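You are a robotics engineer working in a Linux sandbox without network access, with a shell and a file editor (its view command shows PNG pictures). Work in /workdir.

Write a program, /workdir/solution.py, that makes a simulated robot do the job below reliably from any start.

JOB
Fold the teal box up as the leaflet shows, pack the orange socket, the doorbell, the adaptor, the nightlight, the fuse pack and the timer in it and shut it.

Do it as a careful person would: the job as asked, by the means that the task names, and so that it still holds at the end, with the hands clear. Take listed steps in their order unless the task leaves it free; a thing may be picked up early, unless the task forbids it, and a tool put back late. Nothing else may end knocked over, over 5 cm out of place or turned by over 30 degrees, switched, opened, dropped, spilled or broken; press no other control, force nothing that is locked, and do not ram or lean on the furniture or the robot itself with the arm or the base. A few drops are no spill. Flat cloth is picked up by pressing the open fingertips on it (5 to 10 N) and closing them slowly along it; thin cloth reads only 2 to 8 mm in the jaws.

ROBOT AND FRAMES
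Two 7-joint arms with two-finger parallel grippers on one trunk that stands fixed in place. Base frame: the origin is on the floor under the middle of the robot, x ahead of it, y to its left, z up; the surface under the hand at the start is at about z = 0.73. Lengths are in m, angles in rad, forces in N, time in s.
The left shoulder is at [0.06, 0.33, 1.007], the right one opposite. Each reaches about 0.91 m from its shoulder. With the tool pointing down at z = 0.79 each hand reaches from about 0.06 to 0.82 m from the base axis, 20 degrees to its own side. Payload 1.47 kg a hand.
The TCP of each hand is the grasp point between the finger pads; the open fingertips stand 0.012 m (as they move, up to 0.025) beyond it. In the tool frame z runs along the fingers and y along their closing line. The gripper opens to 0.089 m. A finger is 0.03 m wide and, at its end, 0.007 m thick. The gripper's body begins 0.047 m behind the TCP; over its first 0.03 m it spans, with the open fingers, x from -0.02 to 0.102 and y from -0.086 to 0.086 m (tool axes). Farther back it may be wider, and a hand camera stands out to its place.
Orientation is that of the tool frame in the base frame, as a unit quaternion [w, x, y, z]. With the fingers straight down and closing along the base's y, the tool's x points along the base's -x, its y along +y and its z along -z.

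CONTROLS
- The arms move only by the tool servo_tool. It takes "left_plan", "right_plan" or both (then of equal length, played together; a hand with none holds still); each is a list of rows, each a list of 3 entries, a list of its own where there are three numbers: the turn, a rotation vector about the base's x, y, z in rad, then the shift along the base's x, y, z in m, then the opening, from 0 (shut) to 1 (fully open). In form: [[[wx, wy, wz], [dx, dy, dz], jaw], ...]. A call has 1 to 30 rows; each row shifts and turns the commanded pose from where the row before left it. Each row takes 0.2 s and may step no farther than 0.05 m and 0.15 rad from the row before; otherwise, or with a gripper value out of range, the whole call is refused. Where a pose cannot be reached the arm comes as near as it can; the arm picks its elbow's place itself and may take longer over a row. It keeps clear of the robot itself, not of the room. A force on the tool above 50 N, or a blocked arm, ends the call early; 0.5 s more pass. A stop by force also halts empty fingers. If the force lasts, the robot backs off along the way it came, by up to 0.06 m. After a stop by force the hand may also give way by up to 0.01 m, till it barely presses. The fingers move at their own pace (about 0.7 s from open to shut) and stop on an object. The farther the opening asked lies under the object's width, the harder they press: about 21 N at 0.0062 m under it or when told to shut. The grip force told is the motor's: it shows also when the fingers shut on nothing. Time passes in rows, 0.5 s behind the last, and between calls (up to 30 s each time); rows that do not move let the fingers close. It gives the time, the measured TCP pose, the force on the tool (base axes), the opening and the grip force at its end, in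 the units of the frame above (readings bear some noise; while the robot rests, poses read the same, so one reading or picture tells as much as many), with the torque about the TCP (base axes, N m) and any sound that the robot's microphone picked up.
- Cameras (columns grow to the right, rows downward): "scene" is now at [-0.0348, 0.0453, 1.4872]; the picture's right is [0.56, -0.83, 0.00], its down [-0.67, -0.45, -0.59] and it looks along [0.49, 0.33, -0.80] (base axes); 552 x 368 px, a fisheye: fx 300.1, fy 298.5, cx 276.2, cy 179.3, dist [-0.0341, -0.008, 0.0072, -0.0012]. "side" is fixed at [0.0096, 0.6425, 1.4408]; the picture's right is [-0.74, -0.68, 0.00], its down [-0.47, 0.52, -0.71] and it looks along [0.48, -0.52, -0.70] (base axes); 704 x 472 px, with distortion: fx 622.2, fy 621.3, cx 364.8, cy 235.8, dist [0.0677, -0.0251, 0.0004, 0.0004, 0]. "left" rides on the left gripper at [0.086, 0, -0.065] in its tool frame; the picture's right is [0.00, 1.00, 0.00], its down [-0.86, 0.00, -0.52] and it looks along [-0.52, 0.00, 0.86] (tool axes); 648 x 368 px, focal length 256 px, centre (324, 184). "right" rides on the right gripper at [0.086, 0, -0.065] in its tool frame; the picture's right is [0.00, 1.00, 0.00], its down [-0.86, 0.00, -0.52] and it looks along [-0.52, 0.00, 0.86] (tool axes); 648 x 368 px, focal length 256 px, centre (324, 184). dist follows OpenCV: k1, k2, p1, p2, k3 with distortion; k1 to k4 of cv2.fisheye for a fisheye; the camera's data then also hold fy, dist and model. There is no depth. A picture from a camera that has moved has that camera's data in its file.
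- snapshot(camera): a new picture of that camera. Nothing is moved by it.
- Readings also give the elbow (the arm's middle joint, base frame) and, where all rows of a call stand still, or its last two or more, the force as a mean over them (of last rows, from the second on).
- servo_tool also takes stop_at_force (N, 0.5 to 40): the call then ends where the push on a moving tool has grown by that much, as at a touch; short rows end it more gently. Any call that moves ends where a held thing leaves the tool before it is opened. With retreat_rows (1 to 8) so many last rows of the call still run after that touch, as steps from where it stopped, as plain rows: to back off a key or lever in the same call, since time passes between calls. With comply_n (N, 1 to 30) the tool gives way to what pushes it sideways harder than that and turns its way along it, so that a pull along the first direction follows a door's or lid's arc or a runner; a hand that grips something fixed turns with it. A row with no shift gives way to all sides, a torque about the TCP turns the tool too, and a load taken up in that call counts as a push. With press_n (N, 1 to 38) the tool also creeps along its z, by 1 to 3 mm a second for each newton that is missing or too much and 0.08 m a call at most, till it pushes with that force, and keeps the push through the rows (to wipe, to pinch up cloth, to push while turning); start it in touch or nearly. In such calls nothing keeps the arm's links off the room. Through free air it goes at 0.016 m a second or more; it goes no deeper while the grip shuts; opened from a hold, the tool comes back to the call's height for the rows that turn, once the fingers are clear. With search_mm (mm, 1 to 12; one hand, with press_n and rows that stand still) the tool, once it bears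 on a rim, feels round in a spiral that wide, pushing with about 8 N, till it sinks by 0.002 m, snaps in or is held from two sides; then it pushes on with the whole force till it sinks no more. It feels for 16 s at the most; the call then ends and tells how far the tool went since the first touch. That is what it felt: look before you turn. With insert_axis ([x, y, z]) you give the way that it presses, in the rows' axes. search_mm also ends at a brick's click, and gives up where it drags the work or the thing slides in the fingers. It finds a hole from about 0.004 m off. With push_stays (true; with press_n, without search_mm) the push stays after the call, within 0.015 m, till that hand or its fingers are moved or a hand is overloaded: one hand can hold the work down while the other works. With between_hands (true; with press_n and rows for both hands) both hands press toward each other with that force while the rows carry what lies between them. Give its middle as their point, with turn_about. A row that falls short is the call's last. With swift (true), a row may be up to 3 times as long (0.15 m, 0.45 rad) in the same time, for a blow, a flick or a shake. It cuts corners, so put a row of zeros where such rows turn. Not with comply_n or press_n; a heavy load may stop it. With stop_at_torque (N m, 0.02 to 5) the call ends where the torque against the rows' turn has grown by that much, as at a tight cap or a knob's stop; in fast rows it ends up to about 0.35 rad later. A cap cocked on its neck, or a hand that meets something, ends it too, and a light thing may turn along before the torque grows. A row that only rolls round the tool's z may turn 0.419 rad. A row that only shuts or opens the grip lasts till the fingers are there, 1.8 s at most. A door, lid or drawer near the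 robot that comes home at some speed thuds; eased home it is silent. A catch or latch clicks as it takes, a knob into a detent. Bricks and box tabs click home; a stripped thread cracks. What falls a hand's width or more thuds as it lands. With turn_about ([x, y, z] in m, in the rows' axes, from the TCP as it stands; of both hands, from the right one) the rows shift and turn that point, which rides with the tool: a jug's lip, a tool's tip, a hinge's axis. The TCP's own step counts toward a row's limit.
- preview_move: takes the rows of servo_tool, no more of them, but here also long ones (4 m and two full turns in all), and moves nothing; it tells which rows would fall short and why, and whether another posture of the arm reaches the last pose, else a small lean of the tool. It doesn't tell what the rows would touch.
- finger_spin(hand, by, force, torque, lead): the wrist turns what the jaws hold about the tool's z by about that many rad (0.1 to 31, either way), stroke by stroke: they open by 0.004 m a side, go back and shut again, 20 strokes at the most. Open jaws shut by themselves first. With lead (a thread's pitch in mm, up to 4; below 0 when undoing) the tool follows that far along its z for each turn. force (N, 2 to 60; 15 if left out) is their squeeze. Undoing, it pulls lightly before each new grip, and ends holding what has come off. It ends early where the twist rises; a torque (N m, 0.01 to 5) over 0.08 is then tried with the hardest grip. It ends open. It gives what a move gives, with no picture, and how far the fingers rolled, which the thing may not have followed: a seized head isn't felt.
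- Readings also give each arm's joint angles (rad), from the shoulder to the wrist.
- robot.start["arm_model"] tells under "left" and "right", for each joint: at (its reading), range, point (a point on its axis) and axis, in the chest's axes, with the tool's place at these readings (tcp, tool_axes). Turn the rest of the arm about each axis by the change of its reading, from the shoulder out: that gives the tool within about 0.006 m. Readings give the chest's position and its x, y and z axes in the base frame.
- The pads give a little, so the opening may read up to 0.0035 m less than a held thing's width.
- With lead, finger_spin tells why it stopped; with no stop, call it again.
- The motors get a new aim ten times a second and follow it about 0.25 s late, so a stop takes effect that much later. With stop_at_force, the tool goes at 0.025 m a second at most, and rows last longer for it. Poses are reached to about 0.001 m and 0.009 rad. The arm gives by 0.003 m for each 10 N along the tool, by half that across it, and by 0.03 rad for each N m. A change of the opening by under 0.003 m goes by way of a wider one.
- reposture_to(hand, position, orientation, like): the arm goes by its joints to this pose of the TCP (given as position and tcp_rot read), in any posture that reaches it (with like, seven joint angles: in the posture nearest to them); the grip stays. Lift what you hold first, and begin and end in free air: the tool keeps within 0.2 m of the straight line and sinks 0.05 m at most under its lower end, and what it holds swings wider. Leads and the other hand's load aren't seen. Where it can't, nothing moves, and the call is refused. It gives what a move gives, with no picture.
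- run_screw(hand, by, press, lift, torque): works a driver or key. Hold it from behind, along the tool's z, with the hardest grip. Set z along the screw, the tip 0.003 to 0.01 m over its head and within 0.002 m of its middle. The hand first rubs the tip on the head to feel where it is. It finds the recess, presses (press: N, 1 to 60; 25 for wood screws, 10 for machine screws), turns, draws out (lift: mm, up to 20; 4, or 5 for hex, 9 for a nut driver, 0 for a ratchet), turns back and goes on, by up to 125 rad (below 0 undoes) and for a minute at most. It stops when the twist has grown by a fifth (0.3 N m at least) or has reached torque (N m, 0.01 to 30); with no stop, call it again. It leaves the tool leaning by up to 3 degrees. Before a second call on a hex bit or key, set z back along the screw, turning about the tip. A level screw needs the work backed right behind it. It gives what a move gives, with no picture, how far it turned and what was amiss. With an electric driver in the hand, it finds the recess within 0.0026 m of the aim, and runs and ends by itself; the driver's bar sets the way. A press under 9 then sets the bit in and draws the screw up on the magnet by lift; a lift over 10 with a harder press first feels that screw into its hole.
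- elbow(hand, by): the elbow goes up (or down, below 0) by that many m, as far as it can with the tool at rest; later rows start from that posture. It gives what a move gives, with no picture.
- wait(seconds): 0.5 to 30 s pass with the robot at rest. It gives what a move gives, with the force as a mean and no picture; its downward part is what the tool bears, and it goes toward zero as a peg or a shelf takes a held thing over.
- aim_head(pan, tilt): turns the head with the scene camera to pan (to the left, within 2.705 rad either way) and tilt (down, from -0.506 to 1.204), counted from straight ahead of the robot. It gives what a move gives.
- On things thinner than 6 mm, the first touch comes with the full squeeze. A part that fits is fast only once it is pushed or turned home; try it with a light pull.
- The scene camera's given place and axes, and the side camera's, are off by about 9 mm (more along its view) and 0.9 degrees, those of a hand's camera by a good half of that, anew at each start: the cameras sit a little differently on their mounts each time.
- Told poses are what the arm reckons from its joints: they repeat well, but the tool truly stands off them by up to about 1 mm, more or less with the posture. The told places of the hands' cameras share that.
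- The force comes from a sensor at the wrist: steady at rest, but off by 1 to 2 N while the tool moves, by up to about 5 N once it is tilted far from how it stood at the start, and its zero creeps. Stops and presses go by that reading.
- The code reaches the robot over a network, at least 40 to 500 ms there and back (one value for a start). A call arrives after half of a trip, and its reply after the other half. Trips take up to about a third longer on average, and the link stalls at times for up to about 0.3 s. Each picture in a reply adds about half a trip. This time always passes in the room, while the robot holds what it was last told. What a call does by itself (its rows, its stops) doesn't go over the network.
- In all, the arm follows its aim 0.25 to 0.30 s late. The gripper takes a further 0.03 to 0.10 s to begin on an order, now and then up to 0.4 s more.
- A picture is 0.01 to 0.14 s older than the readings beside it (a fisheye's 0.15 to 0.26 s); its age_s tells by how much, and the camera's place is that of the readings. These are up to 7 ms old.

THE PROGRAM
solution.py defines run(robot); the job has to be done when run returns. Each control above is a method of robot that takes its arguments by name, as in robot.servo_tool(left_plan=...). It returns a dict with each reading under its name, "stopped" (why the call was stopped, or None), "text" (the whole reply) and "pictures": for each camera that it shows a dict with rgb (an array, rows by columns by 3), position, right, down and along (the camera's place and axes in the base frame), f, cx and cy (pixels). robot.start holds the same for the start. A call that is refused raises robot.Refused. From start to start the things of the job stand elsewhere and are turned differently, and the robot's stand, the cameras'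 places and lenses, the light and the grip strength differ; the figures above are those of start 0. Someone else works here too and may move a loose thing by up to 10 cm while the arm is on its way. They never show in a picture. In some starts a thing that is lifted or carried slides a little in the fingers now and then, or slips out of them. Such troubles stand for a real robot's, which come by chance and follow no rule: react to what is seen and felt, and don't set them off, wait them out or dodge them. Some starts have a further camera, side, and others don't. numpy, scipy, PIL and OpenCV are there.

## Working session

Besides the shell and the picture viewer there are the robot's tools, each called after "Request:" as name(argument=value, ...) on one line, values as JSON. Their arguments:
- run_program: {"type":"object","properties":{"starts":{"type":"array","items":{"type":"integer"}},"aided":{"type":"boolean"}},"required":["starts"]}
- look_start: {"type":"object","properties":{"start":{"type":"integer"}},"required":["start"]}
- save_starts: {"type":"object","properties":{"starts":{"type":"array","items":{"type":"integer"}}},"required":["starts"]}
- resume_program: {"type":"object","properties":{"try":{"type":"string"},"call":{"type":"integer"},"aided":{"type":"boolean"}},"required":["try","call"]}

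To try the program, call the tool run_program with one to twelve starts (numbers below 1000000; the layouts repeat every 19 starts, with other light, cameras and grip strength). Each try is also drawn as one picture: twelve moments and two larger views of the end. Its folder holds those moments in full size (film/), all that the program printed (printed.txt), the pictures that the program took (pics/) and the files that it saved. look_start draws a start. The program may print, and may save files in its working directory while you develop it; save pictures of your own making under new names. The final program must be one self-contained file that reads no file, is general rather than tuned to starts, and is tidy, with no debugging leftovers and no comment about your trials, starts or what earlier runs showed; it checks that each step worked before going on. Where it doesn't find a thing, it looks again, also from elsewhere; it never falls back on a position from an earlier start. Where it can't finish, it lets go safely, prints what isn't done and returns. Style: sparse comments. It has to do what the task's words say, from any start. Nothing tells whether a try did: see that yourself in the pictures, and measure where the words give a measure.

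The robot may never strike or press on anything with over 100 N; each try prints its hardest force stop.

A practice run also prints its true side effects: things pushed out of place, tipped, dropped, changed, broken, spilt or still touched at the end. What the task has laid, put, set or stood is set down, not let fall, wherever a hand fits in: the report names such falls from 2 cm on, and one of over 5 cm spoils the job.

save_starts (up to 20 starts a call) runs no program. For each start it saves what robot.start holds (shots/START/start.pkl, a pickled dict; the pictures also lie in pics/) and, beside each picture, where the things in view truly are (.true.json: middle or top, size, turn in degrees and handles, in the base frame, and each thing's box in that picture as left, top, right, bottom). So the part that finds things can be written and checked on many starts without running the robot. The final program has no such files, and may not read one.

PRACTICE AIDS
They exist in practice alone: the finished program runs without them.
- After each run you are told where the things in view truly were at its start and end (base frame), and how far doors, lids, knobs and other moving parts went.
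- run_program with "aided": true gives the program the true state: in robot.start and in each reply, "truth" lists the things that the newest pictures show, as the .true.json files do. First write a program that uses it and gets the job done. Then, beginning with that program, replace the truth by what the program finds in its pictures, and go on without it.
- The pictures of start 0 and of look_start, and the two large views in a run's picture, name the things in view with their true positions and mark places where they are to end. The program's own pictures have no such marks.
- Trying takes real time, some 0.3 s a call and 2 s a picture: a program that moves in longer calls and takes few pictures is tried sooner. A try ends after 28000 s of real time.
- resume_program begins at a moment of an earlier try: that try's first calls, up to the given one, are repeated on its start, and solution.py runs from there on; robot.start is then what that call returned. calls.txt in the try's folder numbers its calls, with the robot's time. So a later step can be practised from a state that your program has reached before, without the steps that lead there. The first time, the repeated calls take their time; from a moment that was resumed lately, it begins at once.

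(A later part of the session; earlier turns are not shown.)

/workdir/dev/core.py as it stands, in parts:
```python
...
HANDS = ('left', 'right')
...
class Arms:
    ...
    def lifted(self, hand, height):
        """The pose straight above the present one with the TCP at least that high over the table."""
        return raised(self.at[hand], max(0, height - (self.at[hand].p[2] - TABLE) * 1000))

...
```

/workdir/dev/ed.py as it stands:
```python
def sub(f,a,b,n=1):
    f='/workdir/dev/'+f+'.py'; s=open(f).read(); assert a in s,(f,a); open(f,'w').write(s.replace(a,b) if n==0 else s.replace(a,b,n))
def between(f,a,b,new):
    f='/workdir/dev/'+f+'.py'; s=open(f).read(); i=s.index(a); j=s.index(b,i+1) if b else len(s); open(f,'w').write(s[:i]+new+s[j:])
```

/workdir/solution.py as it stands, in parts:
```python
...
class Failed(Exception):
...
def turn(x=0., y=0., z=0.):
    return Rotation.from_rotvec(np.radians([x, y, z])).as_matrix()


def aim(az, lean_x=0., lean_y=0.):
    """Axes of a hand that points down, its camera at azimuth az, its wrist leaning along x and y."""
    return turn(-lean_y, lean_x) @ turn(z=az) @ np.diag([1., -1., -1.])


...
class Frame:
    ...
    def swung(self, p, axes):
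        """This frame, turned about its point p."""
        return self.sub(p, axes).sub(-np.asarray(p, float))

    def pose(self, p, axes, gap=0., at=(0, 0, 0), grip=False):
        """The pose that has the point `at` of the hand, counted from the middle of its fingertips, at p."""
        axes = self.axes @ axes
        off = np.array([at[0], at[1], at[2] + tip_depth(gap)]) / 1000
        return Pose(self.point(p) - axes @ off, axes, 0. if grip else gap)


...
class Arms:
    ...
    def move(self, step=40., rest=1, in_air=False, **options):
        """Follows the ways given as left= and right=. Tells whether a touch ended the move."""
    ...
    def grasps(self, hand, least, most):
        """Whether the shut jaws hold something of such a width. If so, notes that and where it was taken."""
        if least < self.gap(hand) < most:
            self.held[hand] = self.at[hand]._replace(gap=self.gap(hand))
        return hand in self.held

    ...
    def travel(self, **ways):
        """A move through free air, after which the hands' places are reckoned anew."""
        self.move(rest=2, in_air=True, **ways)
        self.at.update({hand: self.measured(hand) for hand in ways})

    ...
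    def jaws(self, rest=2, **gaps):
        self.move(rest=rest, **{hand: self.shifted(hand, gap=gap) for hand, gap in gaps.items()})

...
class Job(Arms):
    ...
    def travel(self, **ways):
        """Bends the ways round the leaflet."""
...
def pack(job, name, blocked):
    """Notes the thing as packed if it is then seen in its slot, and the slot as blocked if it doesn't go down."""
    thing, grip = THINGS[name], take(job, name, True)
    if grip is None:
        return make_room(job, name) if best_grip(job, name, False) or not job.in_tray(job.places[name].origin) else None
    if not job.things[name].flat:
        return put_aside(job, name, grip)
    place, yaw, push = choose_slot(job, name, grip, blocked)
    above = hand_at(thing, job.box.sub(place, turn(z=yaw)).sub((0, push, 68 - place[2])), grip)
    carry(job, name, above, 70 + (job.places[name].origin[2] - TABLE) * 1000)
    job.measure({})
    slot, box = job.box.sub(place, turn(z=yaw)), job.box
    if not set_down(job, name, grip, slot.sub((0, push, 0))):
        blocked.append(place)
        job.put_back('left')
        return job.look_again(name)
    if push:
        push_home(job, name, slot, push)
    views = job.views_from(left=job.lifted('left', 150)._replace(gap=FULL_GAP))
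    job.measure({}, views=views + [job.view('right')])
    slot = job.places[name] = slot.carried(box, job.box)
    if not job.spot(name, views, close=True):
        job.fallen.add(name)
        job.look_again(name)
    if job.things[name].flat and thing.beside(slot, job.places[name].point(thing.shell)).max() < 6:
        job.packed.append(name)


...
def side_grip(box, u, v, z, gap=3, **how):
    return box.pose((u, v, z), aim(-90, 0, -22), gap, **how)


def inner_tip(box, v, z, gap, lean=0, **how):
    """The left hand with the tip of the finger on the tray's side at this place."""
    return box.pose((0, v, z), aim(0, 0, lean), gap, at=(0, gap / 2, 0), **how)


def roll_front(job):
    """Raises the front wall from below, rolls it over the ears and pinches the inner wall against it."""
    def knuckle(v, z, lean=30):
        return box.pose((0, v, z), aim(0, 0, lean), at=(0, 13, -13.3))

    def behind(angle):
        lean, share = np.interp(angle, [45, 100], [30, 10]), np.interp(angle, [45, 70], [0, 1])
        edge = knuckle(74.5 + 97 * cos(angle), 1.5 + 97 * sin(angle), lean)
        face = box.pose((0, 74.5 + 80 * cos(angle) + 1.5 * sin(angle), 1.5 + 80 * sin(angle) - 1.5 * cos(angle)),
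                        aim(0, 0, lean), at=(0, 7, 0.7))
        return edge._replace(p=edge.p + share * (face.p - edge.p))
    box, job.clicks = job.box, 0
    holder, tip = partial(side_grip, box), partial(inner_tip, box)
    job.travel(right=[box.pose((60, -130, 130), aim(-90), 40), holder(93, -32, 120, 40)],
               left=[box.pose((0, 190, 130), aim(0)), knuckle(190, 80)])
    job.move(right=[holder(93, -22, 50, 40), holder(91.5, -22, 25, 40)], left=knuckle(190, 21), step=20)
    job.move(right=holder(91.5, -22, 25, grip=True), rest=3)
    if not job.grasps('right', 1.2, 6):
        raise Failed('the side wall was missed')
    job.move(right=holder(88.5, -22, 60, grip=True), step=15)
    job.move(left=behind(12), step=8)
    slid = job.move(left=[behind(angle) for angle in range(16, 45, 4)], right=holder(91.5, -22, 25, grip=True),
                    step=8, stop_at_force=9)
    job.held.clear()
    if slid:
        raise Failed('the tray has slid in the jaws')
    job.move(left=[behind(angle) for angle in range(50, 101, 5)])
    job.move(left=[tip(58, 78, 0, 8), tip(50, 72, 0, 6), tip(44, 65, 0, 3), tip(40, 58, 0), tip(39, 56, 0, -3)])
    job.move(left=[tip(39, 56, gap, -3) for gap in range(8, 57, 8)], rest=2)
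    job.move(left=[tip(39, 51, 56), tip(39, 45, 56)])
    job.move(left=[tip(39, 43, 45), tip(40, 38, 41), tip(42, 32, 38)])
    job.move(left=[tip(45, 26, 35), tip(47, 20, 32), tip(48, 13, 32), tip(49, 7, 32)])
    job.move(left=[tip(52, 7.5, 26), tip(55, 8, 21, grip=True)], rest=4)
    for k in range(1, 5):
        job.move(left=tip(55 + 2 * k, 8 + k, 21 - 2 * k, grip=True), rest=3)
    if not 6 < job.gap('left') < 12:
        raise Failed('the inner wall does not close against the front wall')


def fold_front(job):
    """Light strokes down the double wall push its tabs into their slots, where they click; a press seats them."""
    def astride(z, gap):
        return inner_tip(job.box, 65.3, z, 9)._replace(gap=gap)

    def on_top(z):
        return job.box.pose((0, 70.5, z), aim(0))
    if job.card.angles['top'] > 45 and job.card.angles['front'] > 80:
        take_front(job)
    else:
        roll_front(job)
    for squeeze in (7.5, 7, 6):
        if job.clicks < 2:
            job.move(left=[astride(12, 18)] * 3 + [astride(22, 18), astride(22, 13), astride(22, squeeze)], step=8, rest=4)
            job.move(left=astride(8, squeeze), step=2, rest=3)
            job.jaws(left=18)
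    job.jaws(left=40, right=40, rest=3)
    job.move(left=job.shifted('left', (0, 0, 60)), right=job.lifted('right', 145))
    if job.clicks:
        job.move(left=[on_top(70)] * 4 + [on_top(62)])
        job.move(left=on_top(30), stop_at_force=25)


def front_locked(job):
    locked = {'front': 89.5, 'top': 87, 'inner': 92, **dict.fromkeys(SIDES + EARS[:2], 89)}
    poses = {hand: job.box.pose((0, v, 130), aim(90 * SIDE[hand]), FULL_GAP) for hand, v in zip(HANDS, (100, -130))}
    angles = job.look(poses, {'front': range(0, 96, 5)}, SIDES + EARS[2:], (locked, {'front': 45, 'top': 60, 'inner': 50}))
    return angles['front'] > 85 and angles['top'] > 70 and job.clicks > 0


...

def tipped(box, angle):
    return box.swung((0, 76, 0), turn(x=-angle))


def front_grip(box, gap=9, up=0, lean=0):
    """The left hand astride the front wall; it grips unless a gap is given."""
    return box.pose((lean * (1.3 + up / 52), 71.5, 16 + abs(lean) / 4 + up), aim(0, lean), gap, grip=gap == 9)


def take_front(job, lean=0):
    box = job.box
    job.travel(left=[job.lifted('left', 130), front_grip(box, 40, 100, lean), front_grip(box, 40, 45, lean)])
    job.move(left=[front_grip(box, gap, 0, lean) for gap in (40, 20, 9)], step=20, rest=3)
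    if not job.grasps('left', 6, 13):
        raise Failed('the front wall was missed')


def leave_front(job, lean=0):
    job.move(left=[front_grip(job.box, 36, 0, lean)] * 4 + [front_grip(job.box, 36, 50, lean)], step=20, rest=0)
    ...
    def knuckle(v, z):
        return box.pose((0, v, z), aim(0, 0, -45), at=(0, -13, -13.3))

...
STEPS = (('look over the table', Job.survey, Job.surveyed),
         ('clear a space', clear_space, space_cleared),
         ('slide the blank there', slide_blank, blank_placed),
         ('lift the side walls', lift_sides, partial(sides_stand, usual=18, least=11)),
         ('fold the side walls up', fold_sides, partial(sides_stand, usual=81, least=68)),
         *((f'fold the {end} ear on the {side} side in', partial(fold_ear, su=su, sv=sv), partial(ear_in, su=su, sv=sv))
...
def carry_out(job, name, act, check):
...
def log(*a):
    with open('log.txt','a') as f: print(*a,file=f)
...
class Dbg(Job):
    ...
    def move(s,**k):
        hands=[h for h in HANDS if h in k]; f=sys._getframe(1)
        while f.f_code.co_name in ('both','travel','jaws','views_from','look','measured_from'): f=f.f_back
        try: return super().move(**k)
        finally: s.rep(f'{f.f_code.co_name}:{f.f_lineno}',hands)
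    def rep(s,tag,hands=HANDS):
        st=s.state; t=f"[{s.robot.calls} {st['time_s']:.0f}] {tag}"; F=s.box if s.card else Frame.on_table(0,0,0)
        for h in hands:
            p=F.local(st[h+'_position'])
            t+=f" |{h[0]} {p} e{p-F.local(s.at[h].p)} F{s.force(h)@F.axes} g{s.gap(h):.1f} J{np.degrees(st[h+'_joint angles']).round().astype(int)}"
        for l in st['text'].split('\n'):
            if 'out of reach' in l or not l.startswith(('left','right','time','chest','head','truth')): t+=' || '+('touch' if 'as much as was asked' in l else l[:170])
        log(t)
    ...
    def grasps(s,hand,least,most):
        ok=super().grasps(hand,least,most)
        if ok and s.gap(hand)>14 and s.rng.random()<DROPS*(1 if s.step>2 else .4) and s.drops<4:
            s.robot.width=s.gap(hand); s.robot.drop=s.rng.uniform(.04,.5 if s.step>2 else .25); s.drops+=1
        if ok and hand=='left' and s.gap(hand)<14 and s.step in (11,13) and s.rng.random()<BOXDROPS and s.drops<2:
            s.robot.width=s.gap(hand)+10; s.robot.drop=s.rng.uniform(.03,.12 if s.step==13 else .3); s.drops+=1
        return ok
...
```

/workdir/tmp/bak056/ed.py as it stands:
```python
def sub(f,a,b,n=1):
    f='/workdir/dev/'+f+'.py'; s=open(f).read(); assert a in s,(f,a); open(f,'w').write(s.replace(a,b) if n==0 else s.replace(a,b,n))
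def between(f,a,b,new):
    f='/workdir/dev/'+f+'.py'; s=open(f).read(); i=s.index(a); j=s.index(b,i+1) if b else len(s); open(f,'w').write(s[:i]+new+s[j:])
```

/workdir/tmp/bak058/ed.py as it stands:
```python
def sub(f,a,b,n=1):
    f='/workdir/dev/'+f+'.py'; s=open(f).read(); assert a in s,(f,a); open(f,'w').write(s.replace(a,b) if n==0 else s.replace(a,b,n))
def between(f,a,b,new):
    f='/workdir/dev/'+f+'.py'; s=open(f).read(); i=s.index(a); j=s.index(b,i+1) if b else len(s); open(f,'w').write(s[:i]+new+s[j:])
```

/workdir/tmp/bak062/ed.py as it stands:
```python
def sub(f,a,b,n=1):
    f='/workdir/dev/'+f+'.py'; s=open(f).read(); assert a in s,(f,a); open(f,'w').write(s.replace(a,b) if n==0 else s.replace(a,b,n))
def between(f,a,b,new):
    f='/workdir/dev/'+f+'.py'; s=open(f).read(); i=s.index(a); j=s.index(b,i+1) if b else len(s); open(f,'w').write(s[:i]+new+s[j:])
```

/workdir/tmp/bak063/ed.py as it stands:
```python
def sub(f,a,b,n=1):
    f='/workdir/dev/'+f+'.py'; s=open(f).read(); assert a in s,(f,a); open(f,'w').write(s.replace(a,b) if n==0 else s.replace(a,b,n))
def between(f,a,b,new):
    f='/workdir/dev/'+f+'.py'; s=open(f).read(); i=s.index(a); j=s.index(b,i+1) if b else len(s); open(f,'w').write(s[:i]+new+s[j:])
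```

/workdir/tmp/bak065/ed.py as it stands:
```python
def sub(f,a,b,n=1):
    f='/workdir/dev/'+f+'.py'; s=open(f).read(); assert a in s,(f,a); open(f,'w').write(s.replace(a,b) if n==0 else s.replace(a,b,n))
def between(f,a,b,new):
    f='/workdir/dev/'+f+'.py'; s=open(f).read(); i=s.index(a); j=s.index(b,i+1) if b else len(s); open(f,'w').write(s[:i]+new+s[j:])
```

```bash
cd /workdir; W=190 dev/lg 066 . | sed 's/ |r .*g\([0-9.]*\)/ rg\1/'
```

```text
## runs/066_start140
[130 337] start |l [-0.1 68.8 35.8] e[-0.1 -0.7 -1.1] F[ 0.   2.  -2.7] g9.1 rg3.1
[131 340] run:2052 |l [ 0.3 68.9 46.6] e[ 0.3 -0.9 -0.2] F[-0.1  1.   0.2] g10.4
[132 342] run:2053 |l [ 0.3 69.2 46.5] e[ 0.3 -0.6 -0.3] F[-0.4  1.6  0.8] g9.1
[133 344] run:2054 |l [ 0.5 69.3 47.8] e[ 0.5 -0.5 -1. ] F[ 0.2  0.7 -1.4] g9.1
[134 345] run:2055 |l [ 0.4 69.1 46.5] e[ 0.4 -0.7 -0.3] F[-0.4  0.8  0.3] g9.6
[135 348] run:2056 |l [ 2.5 69.  35.8] e[ 2.5 -0.8  3. ] F[-0.5  2.   7.4] g9.6 || heard: click, click
[136 350] run:2057 |l [ 2.3 69.5 36.3] e[ 2.3 -0.3  3.5] F[ 0.2 -0.   0.5] g17.9
clicks 2
```

```bash
cd /workdir && cat > tmp/x1.py <<'EOF'
def run(robot):
    job=Dbg(robot); box=job.box; job.clicks=0
    job.at={'left':inner_tip(box,63,12,13,grip=True),'right':side_grip(box,91.5,-22,25,grip=True)}
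    job.rep('start')
    def astride(z, gap):
        return inner_tip(job.box, 65.3, z, 9)._replace(gap=gap)
    for k,squeeze in enumerate((7.5,7,7.5,7)):
      if job.clicks<2:
        job.move(left=[astride(12, 18)] * 3 + [astride(22, 18), astride(22, 13), astride(22, squeeze)], step=8, rest=4)
        if k>1 and job.gap('left')>9.9:
            for z, gap in ((22, 0), (24, 0), (22, squeeze)): job.move(left=astride(z, gap), rest=3)
        job.move(left=astride(8, squeeze), step=2, rest=3)
        job.jaws(left=18)
    log('clicks',job.clicks)
EOF
dev/mk from=065_start140:9 && cat tmp/x1.py >> solution.py
```

```text
runs/065_start140 call 130
```

Request:
resume_program(try="065_start140", call=149)

```text
start 140: the program ran to its end; ended at 375 s after 15 calls; force stops 0; side effects: pk box left side is still touched; picture: runs/067_start140/film.png
truly, at the start (base frame, m): teal box middle [0.486, -0.064, 0.731], turned -167.0 degrees; orange socket middle [0.312, 0.352, 0.74], turned -70.0 degrees; teal box inside top [0.486, -0.066, 0.733], turned -167.0 degrees; doorbell middle [0.642, 0.293, 0.74], turned -94.0 degrees; adaptor middle [0.452, 0.156, 0.74], turned 91.0 degrees; nightlight middle [0.577, 0.422, 0.74], turned -6.0 degrees; fuse pack middle [0.498, 0.322, 0.74], turned -10.0 degrees; timer middle [0.527, 0.201, 0.74], turned -22.0 degrees; teal box front wall middle [0.463, 0.032, 0.731], turned to -0.0 degrees (shut 90.0, open 0.0); teal box right side middle [0.372, -0.091, 0.731], turned to 0.0 degrees (shut 90.0, open 0.0); teal box back wall middle [0.508, -0.16, 0.731], turned to -0.0 degrees (shut 90.0, open 0.0); teal box wall top middle [0.457, 0.059, 0.731], turned to -0.0 degrees (shut 90.0, open 0.0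); teal box right front ear middle [0.35, 0.007, 0.731], turned to -0.0 degrees (shut 90.0, open 0.0); teal box left side middle [0.599, -0.038, 0.731], turned to 0.0 degrees (shut 90.0, open 0.0); teal box right back ear middle [0.395, -0.186, 0.731], turned to 0.0 degrees (shut 90.0, open 0.0); teal box inner wall middle [0.45, 0.086, 0.731], turned to -0.0 degrees (shut 90.0, open 0.0)
truly, at the end (base frame, m): teal box middle [0.446, 0.001, 0.732], turned -179.0 degrees; orange socket middle [0.312, 0.352, 0.74], turned -70.0 degrees; teal box inside top [0.446, -0.001, 0.734], turned -179.0 degrees; doorbell middle [0.642, 0.293, 0.74], turned -94.0 degrees; adaptor middle [0.572, 0.267, 0.74], turned 45.0 degrees; nightlight middle [0.577, 0.422, 0.74], turned -6.0 degrees; fuse pack middle [0.498, 0.322, 0.74], turned -10.0 degrees; timer middle [0.406, 0.275, 0.74], turned -90.0 degrees; teal box inner wall middle [0.445, 0.068, 0.758], turned to 98.6 degrees (shut 90.0, open 0.0); teal box wall top middle [0.445, 0.072, 0.782], turned to 80.4 degrees (shut 90.0, open 0.0); teal box front wall middle [0.445, 0.075, 0.757], turned to 89.5 degrees (shut 90.0, open 0.0); teal box left side middle [0.538, 0.003, 0.757], turned to 89.9 degrees (shut 90.0, open 0.0); teal box left back ear middle [0.512, -0.065, 0.757], turned to 96.6 degrees (shut 90.0, open 0.0); teal box right side middle [0.354, -0.001, 0.757], turned to 88.8 degrees (shut 90.0, open 0.0); teal box back wall middle [0.448, -0.098, 0.732], turned to -0.1 degrees (shut 90.0, open 0.0); teal box right back ear middle [0.383, -0.068, 0.757], turned to 96.3 degrees (shut 90.0, open 0.0)
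truly, parts that move: teal box front wall turns from 90 (shut) to 0 (open) degrees: -0 at the start, -0 to 90 on the way, 89.5 at the end; teal box right side turns from 90 (shut) to 0 (open) degrees: 0 at the start, 0 to 88.8 on the way, 88.8 at the end; teal box back wall turns from 90 (shut) to 0 (open) degrees: -0 at the start, -0.4 to 0.2 on the way, -0.1 at the end; teal box wall top turns from 90 (shut) to 0 (open) degrees: -0 at the start, -0 to 80.7 on the way, 80.4 at the end; teal box right front ear turns from 90 (shut) to 0 (open) degrees: -0 at the start, -0 to 89.9 on the way, 89.6 at the end; teal box left side turns from 90 (shut) to 0 (open) degrees: 0 at the start, 0 to 91.5 on the way, 89.9 at the end; teal box right back ear turns from 90 (shut) to 0 (open) degrees: 0 at the start, 0 to 96.3 on the way, 96.3 at the end; teal box inner wall turns from 90 (shut) to 0 (open) degrees: -0 at the start, -0 to 110.1 on the way, 98.6 at the end
```

```bash
cd /workdir; W=190 dev/lg 067 . | sed 's/ |r .*g\([0-9.]*\)/ rg\1/'
```

```text
## runs/067_start140
[130 337] start |l [-0.1 68.8 35.8] e[-0.1 -0.7 -1.1] F[ 0.   2.  -2.7] g9.1 rg3.1
[131 340] run:2053 |l [ 0.3 68.9 46.6] e[ 0.3 -0.9 -0.2] F[-0.1  1.   0.2] g10.4
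[132 343] run:2056 |l [ 2.7 68.6 39.4] e[ 2.7 -1.2  6.6] F[-2.2  3.5 12.5] g10.4
[133 345] run:2057 |l [ 3.3 67.6 39.7] e[ 3.3 -2.2  6.9] F[ 1.6 -2.   0.5] g17.9
[134 349] run:2053 |l [ 0.1 69.2 46.3] e[ 0.1 -0.6 -0.5] F[-1.4  1.2  0. ] g10.9
[135 351] run:2056 |l [ 2.3 68.  40. ] e[ 2.3 -1.8  7.2] F[-4.7  4.2 14.2] g10.9
[136 353] run:2057 |l [ 0.9 68.6 32.8] e[ 0.9 -1.2 -0. ] F[ 1.4 -1.6  0.7] g18.5
[137 356] run:2053 |l [ 0.5 69.  45.9] e[ 0.5 -0.8 -0.9] F[-1.1  0.8  0.7] g10.9
[138 359] run:2055 |l [ 0.3 69.1 46.4] e[ 0.3 -0.7 -0.4] F[-0.8  1.8  0.4] g9.1
[139 360] run:2055 |l [ 0.3 68.7 47.9] e[ 0.3 -1.1 -0.9] F[-0.4  2.3 -3.2] g9.1
[140 362] run:2055 |l [ 1.2 67.9 47.8] e[ 1.2 -1.9  1. ] F[-1.5  2.2 -0.9] g9.1
[141 364] run:2056 |l [ 3.1 67.3 38.3] e[ 3.1 -2.5  5.5] F[-1.3  2.9  6.9] g9.6
[142 367] run:2057 |l [ 2.6 67.8 38.9] e[ 2.6 -2.   6.1] F[0.1 0.1 0.2] g17.9
[143 370] run:2053 |l [ 0.7 69.  46.9] e[ 0.7 -0.8  0.1] F[-0.4  2.1  0.2] g9.6
[144 373] run:2056 |l [ 3.1 68.5 39.5] e[ 3.1 -1.3  6.7] F[-1.5  4.  11. ] g9.6 || heard: click, click
[145 375] run:2057 |l [ 2.5 69.2 40.1] e[ 2.5 -0.6  7.3] F[0.1 0.2 0.2] g17.9
clicks 2
```

```bash
cd /workdir && cat > tmp/e1.py <<'EOF'
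exec(open('dev/ed.py').read())
between('fold','''    for squeeze in (7.5, 7, 6):''','''    if job.clicks:
        job.move(left=[on_top''','''    for squeeze in (7.5, 7.5, 7, 6):
        if job.clicks < 2:
            job.move(left=[astride(12, 18)] * 3 + [astride(22, 18), astride(22, 13), astride(22, squeeze)], step=8, rest=4)
            sprung = job.gap('left') > 9.9
            for z, gap in ((22, 0), (24, 0), (22, squeeze)) if sprung else ():
                job.move(left=astride(z, gap), rest=4)
            job.move(left=astride(8, squeeze), step=2, rest=3)
            job.jaws(left=18)
    for hand, height in zip(HANDS, (93, 145)):
        job.jaws(**{hand: 40}, rest=3)
        job.move(**{hand: job.lifted(hand, height)})
''')
EOF
python3 tmp/e1.py; for d in runs/0[4-6]*; do [ -f $d/log.txt ] && awk -v d=$d '/^== /{s=$2} /NOT DONE|PRINT/{print d, s, $0}' $d/log.txt; done | grep -v 'PRINT.*DROP' | awk '$1>="runs/049"' | cut -c1-150 | uniq -c | head -70; ls -d runs/0[56]* runs/049* | wc -l
```

```text
      4 runs/055_start58 12    NOT DONE
      4 runs/055_start68 12    NOT DONE
      1 runs/056_start68 14    PRINT Trouble while trying to pack the things: the orange socket was not found
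      1 runs/056_start68 14    NOT DONE
      1 runs/056_start68 14    PRINT Trouble while trying to pack the things: the orange socket could not be packed
      1 runs/056_start68 14    NOT DONE
      1 runs/056_start68 14    PRINT Trouble while trying to pack the things: the orange socket could not be packed
      1 runs/056_start68 14    NOT DONE
      1 runs/056_start68 14    PRINT Trouble while trying to pack the things: the orange socket could not be packed
      1 runs/056_start68 14    NOT DONE
      1 runs/058_start76 16    PRINT Trouble while trying to tuck the flap in: a move was stopped: stopped in row 5 (left hand): the force on the tool passed 
      1 runs/058_start76 16    NOT DONE
      1 runs/058_start76 16    PRINT Trouble while trying to tuck the flap in: a move was stopped: stopped in row 5 (left hand): the force on the tool passed 
      1 runs/058_start76 16    NOT DONE
      1 runs/058_start76 16    PRINT Trouble while trying to tuck the flap in: a move was stopped: stopped in row 5 (left hand): the force on the tool passed 
      1 runs/058_start76 16    NOT DONE
      1 runs/058_start76 16    PRINT Trouble while trying to tuck the flap in: a move was stopped: stopped in row 5 (left hand): the force on the tool passed 
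      1 runs/058_start76 16    NOT DONE
      1 runs/058_start78 9    PRINT Trouble while trying to fold and lock the front wall: the inner wall does not close against the front wall
      1 runs/058_start78 9    NOT DONE
      1 runs/058_start78 9    PRINT Trouble while trying to fold and lock the front wall: the inner wall does not close against the front wall
      1 runs/058_start78 9    NOT DONE
      1 runs/058_start78 9    PRINT Trouble while trying to fold and lock the front wall: the inner wall does not close against the front wall
      1 runs/058_start78 9    NOT DONE
      1 runs/058_start78 9    PRINT Trouble while trying to fold and lock the front wall: the inner wall does not close against the front wall
      1 runs/058_start78 9    NOT DONE
      1 runs/058_start81 14    PRINT Trouble while trying to pack the things: the box was lost from sight
      1 runs/058_start81 14    NOT DONE
      1 runs/058_start81 14    PRINT Trouble while trying to pack the things: the box was lost from sight
      1 runs/058_start81 14    NOT DONE
      1 runs/058_start81 14    PRINT Trouble while trying to pack the things: the box was lost from sight
      1 runs/058_start81 14    NOT DONE
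      1 runs/058_start81 14    PRINT Trouble while trying to pack the things: the box was lost from sight
      1 runs/058_start81 14    NOT DONE
      1 runs/058_start83 14    PRINT Trouble while trying to pack the things: the box was lost from sight
      1 runs/058_start83 14    NOT DONE
      4 runs/058_start88 1    NOT DONE
      1 runs/058_start89 14    PRINT Trouble while trying to pack the things: the box was lost from sight
      1 runs/058_start89 14    NOT DONE
      1 runs/059_start78 9    PRINT Trouble while trying to fold and lock the front wall: the tray has slid in the jaws
      1 runs/059_start78 9    NOT DONE
      1 runs/062_start104 11    PRINT Trouble while trying to fold the wings of the lid: a move was stopped: stopped in row 3 (left hand): the force on the to
      1 runs/062_start104 11    NOT DONE
      1 runs/062_start96 16    PRINT Trouble while trying to tuck the flap in: the flap does not go in
      1 runs/062_start96 16    NOT DONE
      1 runs/062_start96 16    PRINT Trouble while trying to tuck the flap in: the flap does not go in
      1 runs/062_start96 16    NOT DONE
      1 runs/062_start96 16    PRINT Trouble while trying to tuck the flap in: the flap does not go in
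      1 runs/062_start96 16    NOT DONE
      1 runs/062_start96 16    PRINT Trouble while trying to tuck the flap in: the flap does not go in
      1 runs/062_start96 16    NOT DONE
      1 runs/063_start107 14    PRINT Trouble while trying to pack the things: the doorbell was not found
      1 runs/063_start107 14    NOT DONE
      1 runs/063_start107 14    PRINT Trouble while trying to pack the things: the doorbell was not found
      1 runs/063_start107 14    NOT DONE
      1 runs/063_start107 14    PRINT Trouble while trying to pack the things: the doorbell was not found
      1 runs/063_start107 14    NOT DONE
      1 runs/063_start107 14    PRINT Trouble while trying to pack the things: the doorbell was not found
      1 runs/063_start107 14    NOT DONE
      1 runs/063_start108 16    PRINT Trouble while trying to tuck the flap in: the flap does not go in
      1 runs/063_start108 16    NOT DONE
      1 runs/063_start108 16    PRINT Trouble while trying to tuck the flap in: the flap does not go in
      1 runs/063_start108 16    NOT DONE
      1 runs/063_start108 16    PRINT Trouble while trying to tuck the flap in: the flap does not go in
      1 runs/063_start108 16    NOT DONE
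      1 runs/063_start108 16    PRINT Trouble while trying to tuck the flap in: the flap does not go in
      1 runs/063_start108 16    NOT DONE
      1 runs/063_start112 14    PRINT Trouble while trying to pack the things: the doorbell was not found
      1 runs/063_start112 14    NOT DONE
      1 runs/063_start112 14    PRINT Trouble while trying to pack the things: the doorbell was not found
96
```

```bash
cd /workdir && sed -n 75,302p dev/see.py; python3 dev/v.py 065_start140:163,164 c=2 w=640
```

```text
                    white=np.minimum.reduce([dull, g / g0 - 1.45]),
                    grey=np.minimum(dull, r / r0 - 0.55),
                    black=np.minimum.reduce([cold, 0.78 - r / r0, -blue]),
                    gold=np.minimum.reduce([3 * (hue - 0.52), 3 * ((r - b) / (r + b + 20) - 0.11),
                                            np.maximum(r / r0 - 0.9, hue - 0.72)]))
        maps['wood'] = np.minimum.reduce([warm - 0.4, 3 * (0.56 - hue), (r - b - 25) / 50, -maps['orange']])
        return {name: level.astype(np.float32) for name, level in maps.items()}

    def vote(self, colour, points):
        """1 where the colour shows, -1 where it doesn't, 0 beyond the picture."""
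        return np.clip(8 * sample(self.colours[colour], self.pixels(points)), -1, 1)

    def silhouette(self, colour, points):
        """1 on patches of this colour and -1 off them; 0 on those that, like the fingers, run out of the picture."""
        mask = cv2.morphologyEx((self.colours[colour] > 0).astype(np.uint8), cv2.MORPH_OPEN, disc(3))
        labels = label(mask)[0]
        whole = binary_fill_holes(mask & ~np.isin(labels, np.append(labels[[0, -1]], labels[:, [0, -1]])))
        return sample(np.where(whole, 1, mask - 1.).astype(np.float32), self.pixels(points))

    def edges(self, uv, outward, reach, of_card):
        """How far along `outward` the card ends, or else the colour changes; nan where it doesn't."""
        steps = np.arange(-reach - 2, reach + 2.1, 0.5)
        line = uv[:, None] + outward[:, None] * steps[:, None]
        if of_card:
            green, teal = sample(self.green, line), sample(self.teal, line) > 0.12
            drop = np.roll(green, 1, 1) - np.roll(green, -1, 1)
            peak = np.roll(teal, 4, 1) & ~(np.roll(teal, -2, 1) & np.roll(teal, -4, 1)) & (drop > 0)
        else:
            rgb = np.stack([sample(channel, line) for channel in cv2.split(self.rgb)], -1)
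            drop = np.linalg.norm(np.roll(rgb, 1, 1) - np.roll(rgb, -1, 1), axis=2)
            peak = drop > 8
        peak &= (drop >= np.roll(drop, 1, 1)) & (drop > np.roll(drop, -1, 1)) & (np.abs(steps) <= reach)
        best = np.argmax(peak * drop / (1 + (steps / reach) ** 2 * 2), 1)
        k = np.arange(len(uv))
        before, top, after = (drop[k, np.clip(best + d, 0, len(steps) - 1)] for d in (-1, 0, 1))
        offset = steps[best] + 0.25 * (after - before) / np.maximum(2 * top - before - after, 1e-6)
        return np.where(peak.any(1), offset, np.nan)


def mirrored(half):
    return half + [(-u, v) for u, v in half[::-1]]


def panels():
    """name: (parent, direction in which it leaves its hinge, outline on the flat blank from the hinge on)"""
    table = {'base': (None, None, mirrored([(91.5, -74), (91.5, 74.5)])),
             'front': ('base', (0, 1), mirrored([(92.8, 74.5), (92.8, 123.5)])),
             'top': ('front', (0, 1), mirrored([(88.7, 123.5), (88.7, 129.5)])),
             'inner': ('top', (0, 1), mirrored([(88.7, 129.5), (85.7, 176.5)])),
             'back': ('base', (0, -1), mirrored([(90.7, -74), (90.7, -123)])),
             'lid': ('back', (0, -1), mirrored([(87, -123), (87, -261.6)])),
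             'flap': ('lid', (0, -1), mirrored([(82, -261.6), (70, -301.6)]))}
    wing = [(0, 7), (9, 9), (16, 14), (23, 21), (32, 34), (40.5, 52), (40.5, 116), (0, 131.5)]
    for su in (1, -1):
        table['side', su] = 'base', (su, 0), [(su * u, v) for u, v in ((91.5, -71), (140, -71), (140, 71), (91.5, 71))]
        table['wing', su] = 'lid', (su, 0), [(su * (87 + r), -123 - s) for r, s in wing]
        for sv, tip in ((1, 130.2), (-1, 127.3)):
            outline = (95, 71), (95, tip), (128.7, tip), (138.2, tip - 20), (138.2, 71)
            table['ear', su, sv] = ('side', su), (0, sv), [(su * u, sv * v) for u, v in outline]
    return table


class Panel:
    def __init__(self, name, parent, away, outline):
        self.parent, self.corners = parent, np.array(outline, float)
        self.hinge = np.array([*outline[0], 1.5])
        self.axis = np.array([away[1], -away[0], 0.]) if parent else None
        sides = np.roll(self.corners, -1, 0) - self.corners
        self.normals = unit(sides[:, ::-1] * (1, -1))
        self.normals *= np.sign(np.sum(self.normals * (self.corners - self.corners.mean(0)), 1))[:, None]
        self.bounds = np.sum(self.normals * self.corners, 1)
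        rim = [(*(corner + side * t), 1.5, *normal, 0)
               for corner, side, normal, length in zip(self.corners, sides, self.normals, np.linalg.norm(sides, axis=1))
               for t in np.linspace(0, 1, int(length / 5) + 2)[1:-1]]
        self.rim, self.out = np.array(rim)[:, :3], np.array(rim)[:, 3:]
        if name == 'inner':
            self.rim[(self.out[:, 1] > 0.9) & (abs(abs(self.rim[:, 0]) - 49.5) < 16.5), 1] += 3
        grid = np.mgrid[-135:136:18, -297:176:18].reshape(2, -1).T
        self.spots = np.array([(*p, 1.5) for p in grid[self.holds(grid, 3)]]).reshape(-1, 3)

    def holds(self, points, margin=0.):
        return np.all(points[:, :2] @ self.normals.T <= self.bounds - margin, 1)


PANELS = {name: Panel(name, *rest) for name, rest in panels().items()}
for _panel in PANELS.values():
    _beyond = _panel.rim + 0.4 * _panel.out
    _panel.cut = ~np.any([other.holds(_beyond) for other in PANELS.values()], 0)


class Card:
    """The box at some stage of folding: the frame of its base and the angle of each panel to its parent."""

    def __init__(self, box, angles=None):
        self.box, self.angles = box, {**dict.fromkeys(PANELS, 0.), **(angles or {})}
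        self.frames = {}
        for name, panel in PANELS.items():
            parent = self.frames.get(panel.parent, box)
            angle = self.angles[name]
            self.frames[name] = parent.swung(panel.hinge, turn(*panel.axis * angle)) if angle else parent

    def bent(self, angles):
        return Card(self.box, {**self.angles, **angles})

    def moved(self, u, v, yaw):
        return Card(self.box.sub((u, v, 0), turn(z=yaw)), self.angles)

    def hits(self, eye, points):
        """Where each ray from the eye first meets a panel, as a share of the way to its point."""
        first = np.full(len(points), np.inf)
        for name, frame in self.frames.items():
            start = frame.local(eye)
            ray = frame.local(points) - start
            t = ((3 if start[2] > 1.5 else 0) - start[2]) / np.where(ray[:, 2] == 0, 1e-9, ray[:, 2])
            met = (t > 0) & (t < first) & PANELS[name].holds(start + t[:, None] * ray)
            first[met] = t[met]
        return first

    def outline(self, view):
        """The rim points at which teal should end in this view: panel, place on it, pixel and way out."""
        eye, parts = view.eye.origin, []
        for index, (name, frame) in enumerate(self.frames.items()):
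            panel, seen_from = PANELS[name], frame.local(eye)
            lit = panel.cut & (np.sum(unit(seen_from - panel.rim) * panel.out, 1) > 0.35)
            for near, chosen in ((1, slice(None)), (-1, lit)):
                face = np.array([0, 0, near * np.sign(seen_from[2] - 1.5) * 1.5])
                rim, out, strip = panel.rim[chosen] + face, panel.out[chosen], lit[chosen]
                teal = rim + np.where(strip[:, None], 1.5 * face - 2.5 * near * out, -4 * out)
                probes = np.stack([rim, rim + np.cross(out, (0, 0, 1)), teal, rim + 2.5 * out, rim - face], 1)
                parts.append((np.full(len(rim), index), rim, strip, frame.point(probes)))
        owner, rim, strip, probes = (np.concatenate(part) for part in zip(*parts))
        uv, ahead, inner = (view.pixels(probes[:, k]) for k in range(3))
        outward = unit((ahead - uv)[:, ::-1] * (1, -1))
        depth = np.sum((uv - inner) * outward, 1)
        outward *= np.sign(depth)[:, None]
        on_rim, teal, beyond, middle = (self.hits(eye, probes[:, k]) for k in (0, 2, 3, 4))
        used = (abs(depth) > 1.2) & (sample(view.clear, uv) > 0.9) & (on_rim > 0.99) & np.isfinite(teal)
        used &= np.where(strip, middle > 0.995, np.isinf(beyond) & (teal > 0.995))
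        return owner[used], rim[used], uv[used], outward[used]

    def places(self, owner, rim):
        frames = list(self.frames.values())
        origins, axes = np.array([f.origin for f in frames]), np.array([f.axes for f in frames])
        return origins[owner] + np.einsum('nij,nj->ni', axes[owner], rim) / 1000

    def match(self, view, reach):
        owner, rim, uv, outward = self.outline(view)
        if not len(owner):
            return owner, rim, uv, outward, np.zeros(0)
        return owner, rim, uv, outward, view.edges(uv, outward, reach, True)

    def support(self, views, names=PANELS, reach=2):
        """How many of the expected rim points of these panels are seen, and how many are expected."""
        wanted = [list(PANELS).index(name) for name in names]
        offsets = np.concatenate([m[4][np.isin(m[0], wanted)] for m in (self.match(v, reach) for v in views)])
        return np.sum(np.isfinite(offsets)), len(offsets)

    def merit(self, views, names=PANELS, reach=2):
        seen, expected = self.support(views, names, reach)
        return seen - 0.5 * expected

    def share_seen(self, views, least=50):
        seen, expected = self.support(views)
        return seen / max(expected, least)

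    def fitted(self, views, free=(), mounts=None, reaches=(10, 5, 3)):
        """Fits the place and the angles named in `free`, and improves the cameras' mounts if they are given."""
        def build(x):
            for view in views if mounts else ():
                view.remount(x[-24:])
            return self.moved(*x[:3]).bent(dict(zip(free, x[3:])))

        def errors(x):
            card = build(x)
            off = np.concatenate([np.sum((view.pixels(card.places(owner, rim)) - uv) * outward, 1) - offset
                                  for view, (owner, rim, uv, outward, offset) in zip(views, matches)])
            return np.append(np.sign(off) * np.sqrt(np.log1p((4 * off / reach) ** 2)) * reach / 4, weight @ (x - first))

        first, weight = np.array([0., 0, 0, *(self.angles[name] for name in free)]), np.diag([0.02] * 3 + [0.25] * len(free))
        if mounts:
            first, weight = np.append(first, mounts.values), block_diag(weight, mounts.weight)
        x = first
        for reach in reaches:
            card = build(x)
            matches = [[part[np.isfinite(m[4])] for part in m] for m in (card.match(view, reach) for view in views)]
            fit = least_squares(errors, x, max_nfev=12, ftol=1e-4, x_scale='jac')
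            x = fit.x
        if mounts:
            mounts.values, mounts.weight = x[-24:], np.linalg.qr(fit.jac, mode='r')[-24:, -24:]
        return build(x)

    def scanned(self, views, name, angles):
        """The card as it is, or with this panel at one of the angles, whichever the views bear out best."""
        family = [name]
        for other, panel in PANELS.items():
            family += [other] if panel.parent in family else []
        return max([self.bent({name: angle}) for angle in angles] + [self], key=lambda card: card.merit(views, family, 3))

    def refined(self, views, scans, loose):
        card = self.fitted(views, reaches=(5,))
        for name, angles in scans.items():
            card = card.scanned(views, name, angles)
        free = [name for name in PANELS if name in scans or name in loose and card.angles[name]]
        return card.fitted(views, free, reaches=(6, 3, 2))

    def lid_searched(self, views):
        """The card with the back wall and the lid at whatever angles the views bear out best."""
        options = (self.bent({'back': back, 'lid': lid}) for back in range(0, 91, 9) for lid in range(-8, 97, 4))
        return max(options, key=lambda card: card.merit(views, reach=4)).fitted(views, ['back', 'lid'], reaches=(8, 4))

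    def searched(self, views, span, swing):
        """The place within span mm and swing degrees at which the card covers the teal in the views best."""
        faces = np.concatenate([self.frames[name].point(panel.spots) for name, panel in PANELS.items()])
        around = np.concatenate([self.frames[name].point((panel.rim + 9 * panel.out)[::2])
                                 for name, panel in PANELS.items()])
        shifts = np.mgrid[-span:span:17j, -span:span:17j, 0:1].reshape(3, -1).T
        yaws, best = np.linspace(-swing, swing, 2 * int(swing / 6 + 3) + 1), []
        sets = []
        for view in views:
            ring = around[np.isinf(self.hits(view.eye.origin, around))]
            signs = np.concatenate([np.ones(len(faces)), -np.ones(len(ring))])
            level = np.clip((view.teal - 0.12) * 10, -1, 1) * view.clear
            sets.append((view, self.box.local(np.concatenate([faces, ring])), signs, cv2.blur(level, (5, 5))))
        for yaw in yaws:
            merit = sum(sample(level, view.pixels(self.box.point(points @ turn(z=yaw).T + shifts[:, None]))) @ signs
                        for view, points, signs, level in sets)
            best.append((merit.max(), *shifts[merit.argmax(), :2], yaw))
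        return self.moved(*max(best)[1:])
```

View /workdir/tmp/a.png

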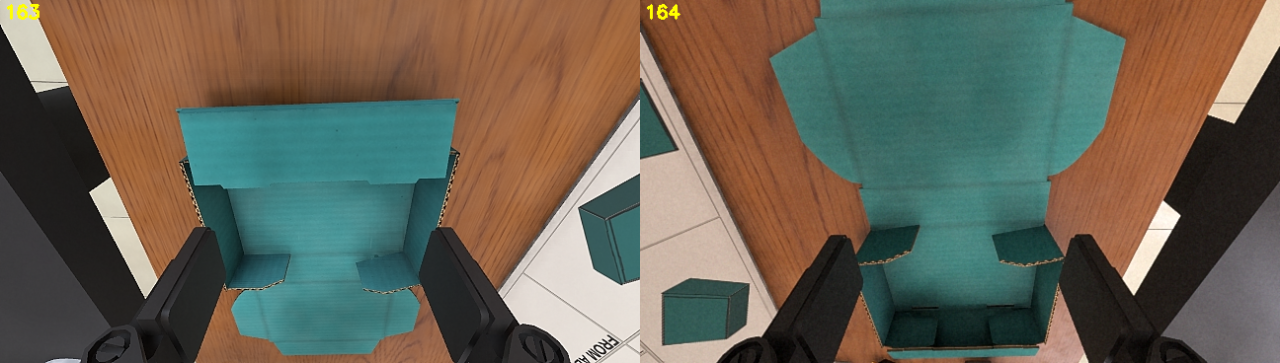

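```bash
cd /workdir && cat > tmp/e1.py <<'EOF'
exec(open('dev/ed.py').read())
sub('fold','''def tipped(box, angle):
    return box.swung((0, 76, 0), turn(x=-angle))


''','')
sub('fold','''def roll_front(job):
    """Raises the front wall from below, rolls it over the ears and pinches the inner wall against it."""
''','''def tipped(box, angle):
    return box.swung((0, 76, 0), turn(x=-angle))


def hold_side(job, above, ready):
    """The right hand takes the far side wall while the left gets ready at the front."""
    box, holder = job.box, partial(side_grip, job.box)
    job.travel(right=[box.pose((60, -130, 130), aim(-90), 40), holder(93, -32, 120, 40)],
               left=[box.pose((0, 190, 130), aim(0)), above])
    job.move(right=[holder(93, -22, 50, 40), holder(91.5, -22, 25, 40)], left=ready, step=20)
    job.move(right=holder(91.5, -22, 25, grip=True), rest=3)
    if not job.grasps('right', 1.2, 6):
        raise Failed('the side wall was missed')


def roll_front(job):
    """Raises the front wall from below and rolls it over the ears."""
''')
between('fold','''    box, job.clicks = job.box, 0
''','''    job.move(right=holder(88.5''','''    box = job.box
    holder, tip = partial(side_grip, box), partial(inner_tip, box)
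    hold_side(job, knuckle(190, 80), knuckle(190, 21))
''')
sub('fold','''tip(42, 32, 38)])
    job.move(left=[tip(45, 26, 35)''','''tip(42, 32, 38)])


def catch_front(job):
    """Takes a rolled front wall that has sprung half open between the fingers, and stands it up again."""
    lean = min(90 - job.card.angles['front'], 45)
    tip = partial(inner_tip, tipped(job.box, lean))
    hold_side(job, tip(39, 110, 56), tip(39, 65, 56))
    job.move(left=[tip(39, 45, 56), tip(39, 43, 45), tip(40, 38, 41)], step=10, rest=2)
    job.move(left=[inner_tip(tipped(job.box, angle), 42, 32, 38) for angle in np.linspace(lean, 0, 10)])


def pinch_front(job):
    """Sweeps the inner wall down and pinches it against the front wall, easing its tabs over the floor."""
    tip, job.clicks = partial(inner_tip, job.box), 0
    job.move(left=[tip(45, 26, 35)''')
sub('fold','''    if job.card.angles['top'] > 45 and job.card.angles['front'] > 80:
        take_front(job)
    else:
        roll_front(job)
''','''    rolled = job.card.angles['top'] > 30
    if rolled and job.card.angles['front'] > 80:
        take_front(job)
    else:
        (catch_front if rolled else roll_front)(job)
        pinch_front(job)
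''')
EOF
python3 tmp/e1.py; cat > tmp/x1.py <<'EOF'
def run(robot):
    job=Dbg(robot); box=job.box; job.clicks=0
    job.at={'left':inner_tip(box,63,12,13,grip=True),'right':side_grip(box,91.5,-22,25,grip=True)}
    job.rep('start')
    for hand, height in zip(HANDS, (93, 145)):
        job.jaws(**{hand: 40}, rest=3)
        job.move(**{hand: job.lifted(hand, height)})
    log(front_locked(job))
    try: carry_out(job,*STEPS[9])
    except Failed as e: log('FAILED',e)
    log('clicks',job.clicks)
EOF
dev/mk from=065_start140:9 && cat tmp/x1.py >> solution.py
```

```text
runs/065_start140 call 130
```

Request:
resume_program(try="065_start140", call=149)

```text
start 140: the program ran to its end; ended at 383 s after 24 calls; force stops 0; side effects: none; picture: runs/068_start140/film.png
truly, at the start (base frame, m): teal box middle [0.486, -0.064, 0.731], turned -167.0 degrees; orange socket middle [0.312, 0.352, 0.74], turned -70.0 degrees; teal box inside top [0.486, -0.066, 0.733], turned -167.0 degrees; doorbell middle [0.642, 0.293, 0.74], turned -94.0 degrees; adaptor middle [0.452, 0.156, 0.74], turned 91.0 degrees; nightlight middle [0.577, 0.422, 0.74], turned -6.0 degrees; fuse pack middle [0.498, 0.322, 0.74], turned -10.0 degrees; timer middle [0.527, 0.201, 0.74], turned -22.0 degrees; teal box front wall middle [0.463, 0.032, 0.731], turned to -0.0 degrees (shut 90.0, open 0.0); teal box right side middle [0.372, -0.091, 0.731], turned to 0.0 degrees (shut 90.0, open 0.0); teal box back wall middle [0.508, -0.16, 0.731], turned to -0.0 degrees (shut 90.0, open 0.0); teal box wall top middle [0.457, 0.059, 0.731], turned to -0.0 degrees (shut 90.0, open 0.0); teal box right front ear middle [0.35, 0.007, 0.731], turned to -0.0 degrees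 (shut 90.0, open 0.0); teal box left side middle [0.599, -0.038, 0.731], turned to 0.0 degrees (shut 90.0, open 0.0); teal box right back ear middle [0.395, -0.186, 0.731], turned to 0.0 degrees (shut 90.0, open 0.0); teal box inner wall middle [0.45, 0.086, 0.731], turned to -0.0 degrees (shut 90.0, open 0.0)
truly, at the end (base frame, m): teal box middle [0.446, -0.001, 0.732], turned -179.0 degrees; orange socket middle [0.312, 0.352, 0.74], turned -70.0 degrees; teal box inside top [0.447, -0.003, 0.733], turned -179.0 degrees; doorbell middle [0.642, 0.293, 0.74], turned -94.0 degrees; adaptor middle [0.572, 0.267, 0.74], turned 45.0 degrees; nightlight middle [0.577, 0.422, 0.74], turned -6.0 degrees; fuse pack middle [0.498, 0.322, 0.74], turned -10.0 degrees; timer middle [0.406, 0.275, 0.74], turned -90.0 degrees; teal box wall top middle [0.445, 0.07, 0.781], turned to 84.2 degrees (shut 90.0, open 0.0); teal box front wall middle [0.445, 0.073, 0.756], turned to 89.4 degrees (shut 90.0, open 0.0); teal box inner wall middle [0.445, 0.066, 0.757], turned to 94.9 degrees (shut 90.0, open 0.0); teal box right front ear middle [0.382, 0.069, 0.757], turned to 89.6 degrees (shut 90.0, open 0.0); teal box left front ear middle [0.508, 0.071, 0.757], turned to 89.6 degrees (shut 90.0, open 0.0); teal box back wall middle [0.449, -0.1, 0.732], turned to -0.0 degrees (shut 90.0, open 0.0); teal box right back ear middle [0.383, -0.07, 0.756], turned to 96.2 degrees (shut 90.0, open 0.0); teal box left back ear middle [0.513, -0.067, 0.756], turned to 96.4 degrees (shut 90.0, open 0.0)
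truly, parts that move: teal box front wall turns from 90 (shut) to 0 (open) degrees: -0 at the start, -0 to 90 on the way, 89.4 at the end; teal box right side turns from 90 (shut) to 0 (open) degrees: 0 at the start, 0 to 88.9 on the way, 88.9 at the end; teal box back wall turns from 90 (shut) to 0 (open) degrees: -0 at the start, -0.2 to 0.1 on the way, -0 at the end; teal box wall top turns from 90 (shut) to 0 (open) degrees: -0 at the start, -0 to 84.2 on the way, 84.2 at the end; teal box right front ear turns from 90 (shut) to 0 (open) degrees: -0 at the start, -0 to 89.6 on the way, 89.6 at the end; teal box left side turns from 90 (shut) to 0 (open) degrees: 0 at the start, 0 to 89.7 on the way, 89 at the end; teal box right back ear turns from 90 (shut) to 0 (open) degrees: 0 at the start, 0 to 96.4 on the way, 96.2 at the end; teal box inner wall turns from 90 (shut) to 0 (open) degrees: -0 at the start, -0 to 109.6 on the way, 94.9 at the end
```

```bash
cd /workdir; W=190 dev/lg 068 . | sed 's/ |r .*g\([0-9.]*\)/ rg\1/' | head -90
```

```text
## runs/068_start140
[130 337] start |l [-0.1 68.8 35.8] e[-0.1 -0.7 -1.1] F[ 0.   2.  -2.7] g9.1 rg3.1
[131 338] run:2076 |l [ 0.7 68.8 36.9] e[ 0.7 -0.7 -0. ] F[-0.  -0.2  0. ] g40.3
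[132 340] run:2077 |l [ 0.4 68.7 92.8] e[ 0.4 -0.8 -0.2] F[-0.2 -0.2  0.3] g40.3
[133 342] run:2076 rg40.0
[134 343] run:2077 rg40.0
[136 349] front_locked:1626 |l [  0.4  98.5 141.4] e[ 0.4 -1.5 -0.6] F[0.1 0.1 0.2] g88.9 rg88.9
   fit 138 [445.5   1. ] 1.4 sup((382), 396) 2s  fw=90 wt=87 iw=92 ls=90 lfe=89 lbe=99 rs=89 rfe=89 rbe=98
False
[140 356] take_front:1643 |l [-0.1 71.4 85.4] e[-0.1 -0.1  0.5] F[-0.1  0.1  0.3] g40.0
[141 359] take_front:1644 |l [ 0.5 71.4 41. ] e[ 0.5 -0.1  0.2] F[0.1 0.6 0.5] g9.1
[142 363] fold_front:1609 |l [ 0.1 69.6 47.2] e[ 0.1 -0.2  0.4] F[0.2 0.4 3.2] g9.6
[143 365] fold_front:1613 |l [ 1.3 68.9 37.6] e[ 1.3 -0.9  4.8] F[0.1 0.5 9.6] g9.6 || heard: click, click
[144 368] fold_front:1614 |l [ 0.9 69.1 37.6] e[ 0.9 -0.7  4.8] F[0.4 0.1 0.5] g17.9
[145 369] fold_front:1616 |l [ 0.9 69.1 37.6] e[ 0.9 -0.7  4.8] F[-0.2  0.3  0.6] g40.0
[146 371] fold_front:1617 |l [-0.5 69.8 93.2] e[-0.5  0.   0.2] F[0.2 0.1 0.5] g40.0
[147 372] fold_front:1616 rg40.3
[148 374] fold_front:1617 rg40.3
[149 375] fold_front:1619 |l [-0.9 70.4 86.6] e[-0.9 -0.1  0.3] F[ 0.4 -0.1  0. ] g0.0
[150 377] fold_front:1620 |l [ 0.4 69.2 77.1] e[0. 0. 0.] F[-0.7 -0.4  2.4] g0.0 || touch
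[152 382] front_locked:1626 |l [ -1.  100.8 141. ] e[-1.   0.8 -1. ] F[ 0.4 -0.1  0. ] g88.9 rg88.9
   fit 154 [446.1  -0.6] 1.3 sup((367), 384) 2s  fw=90 wt=87 iw=92 ls=89 lfe=89 lbe=98 rs=89 rfe=89 rbe=98
clicks 2
```

```bash
cd /workdir && cat > tmp/x1.py <<'EOF'
def run(robot):
    job=Dbg(robot); box=job.box; job.clicks=0
    job.at={'left':inner_tip(box,63,12,13,grip=True),'right':side_grip(box,91.5,-22,25,grip=True)}
    job.rep('start')
    job.move(left=[inner_tip(tipped(box,a),58,14,22) for a in (0,5,10,15,20)],rest=3)
    job.move(left=[inner_tip(tipped(box,20),40,30,56),inner_tip(tipped(box,20),40,90,56)],step=10,rest=3)
    for hand, height in zip(HANDS, (130, 145)):
        job.jaws(**{hand: 40}, rest=3)
        job.move(**{hand: job.lifted(hand, height)})
    log(front_locked(job))
    try: carry_out(job,*STEPS[9])
    except Failed as e: log('FAILED',e)
    log('clicks',job.clicks)
EOF
dev/mk from=065_start140:9 && cat tmp/x1.py >> solution.py
```

```text
runs/065_start140 call 130
```

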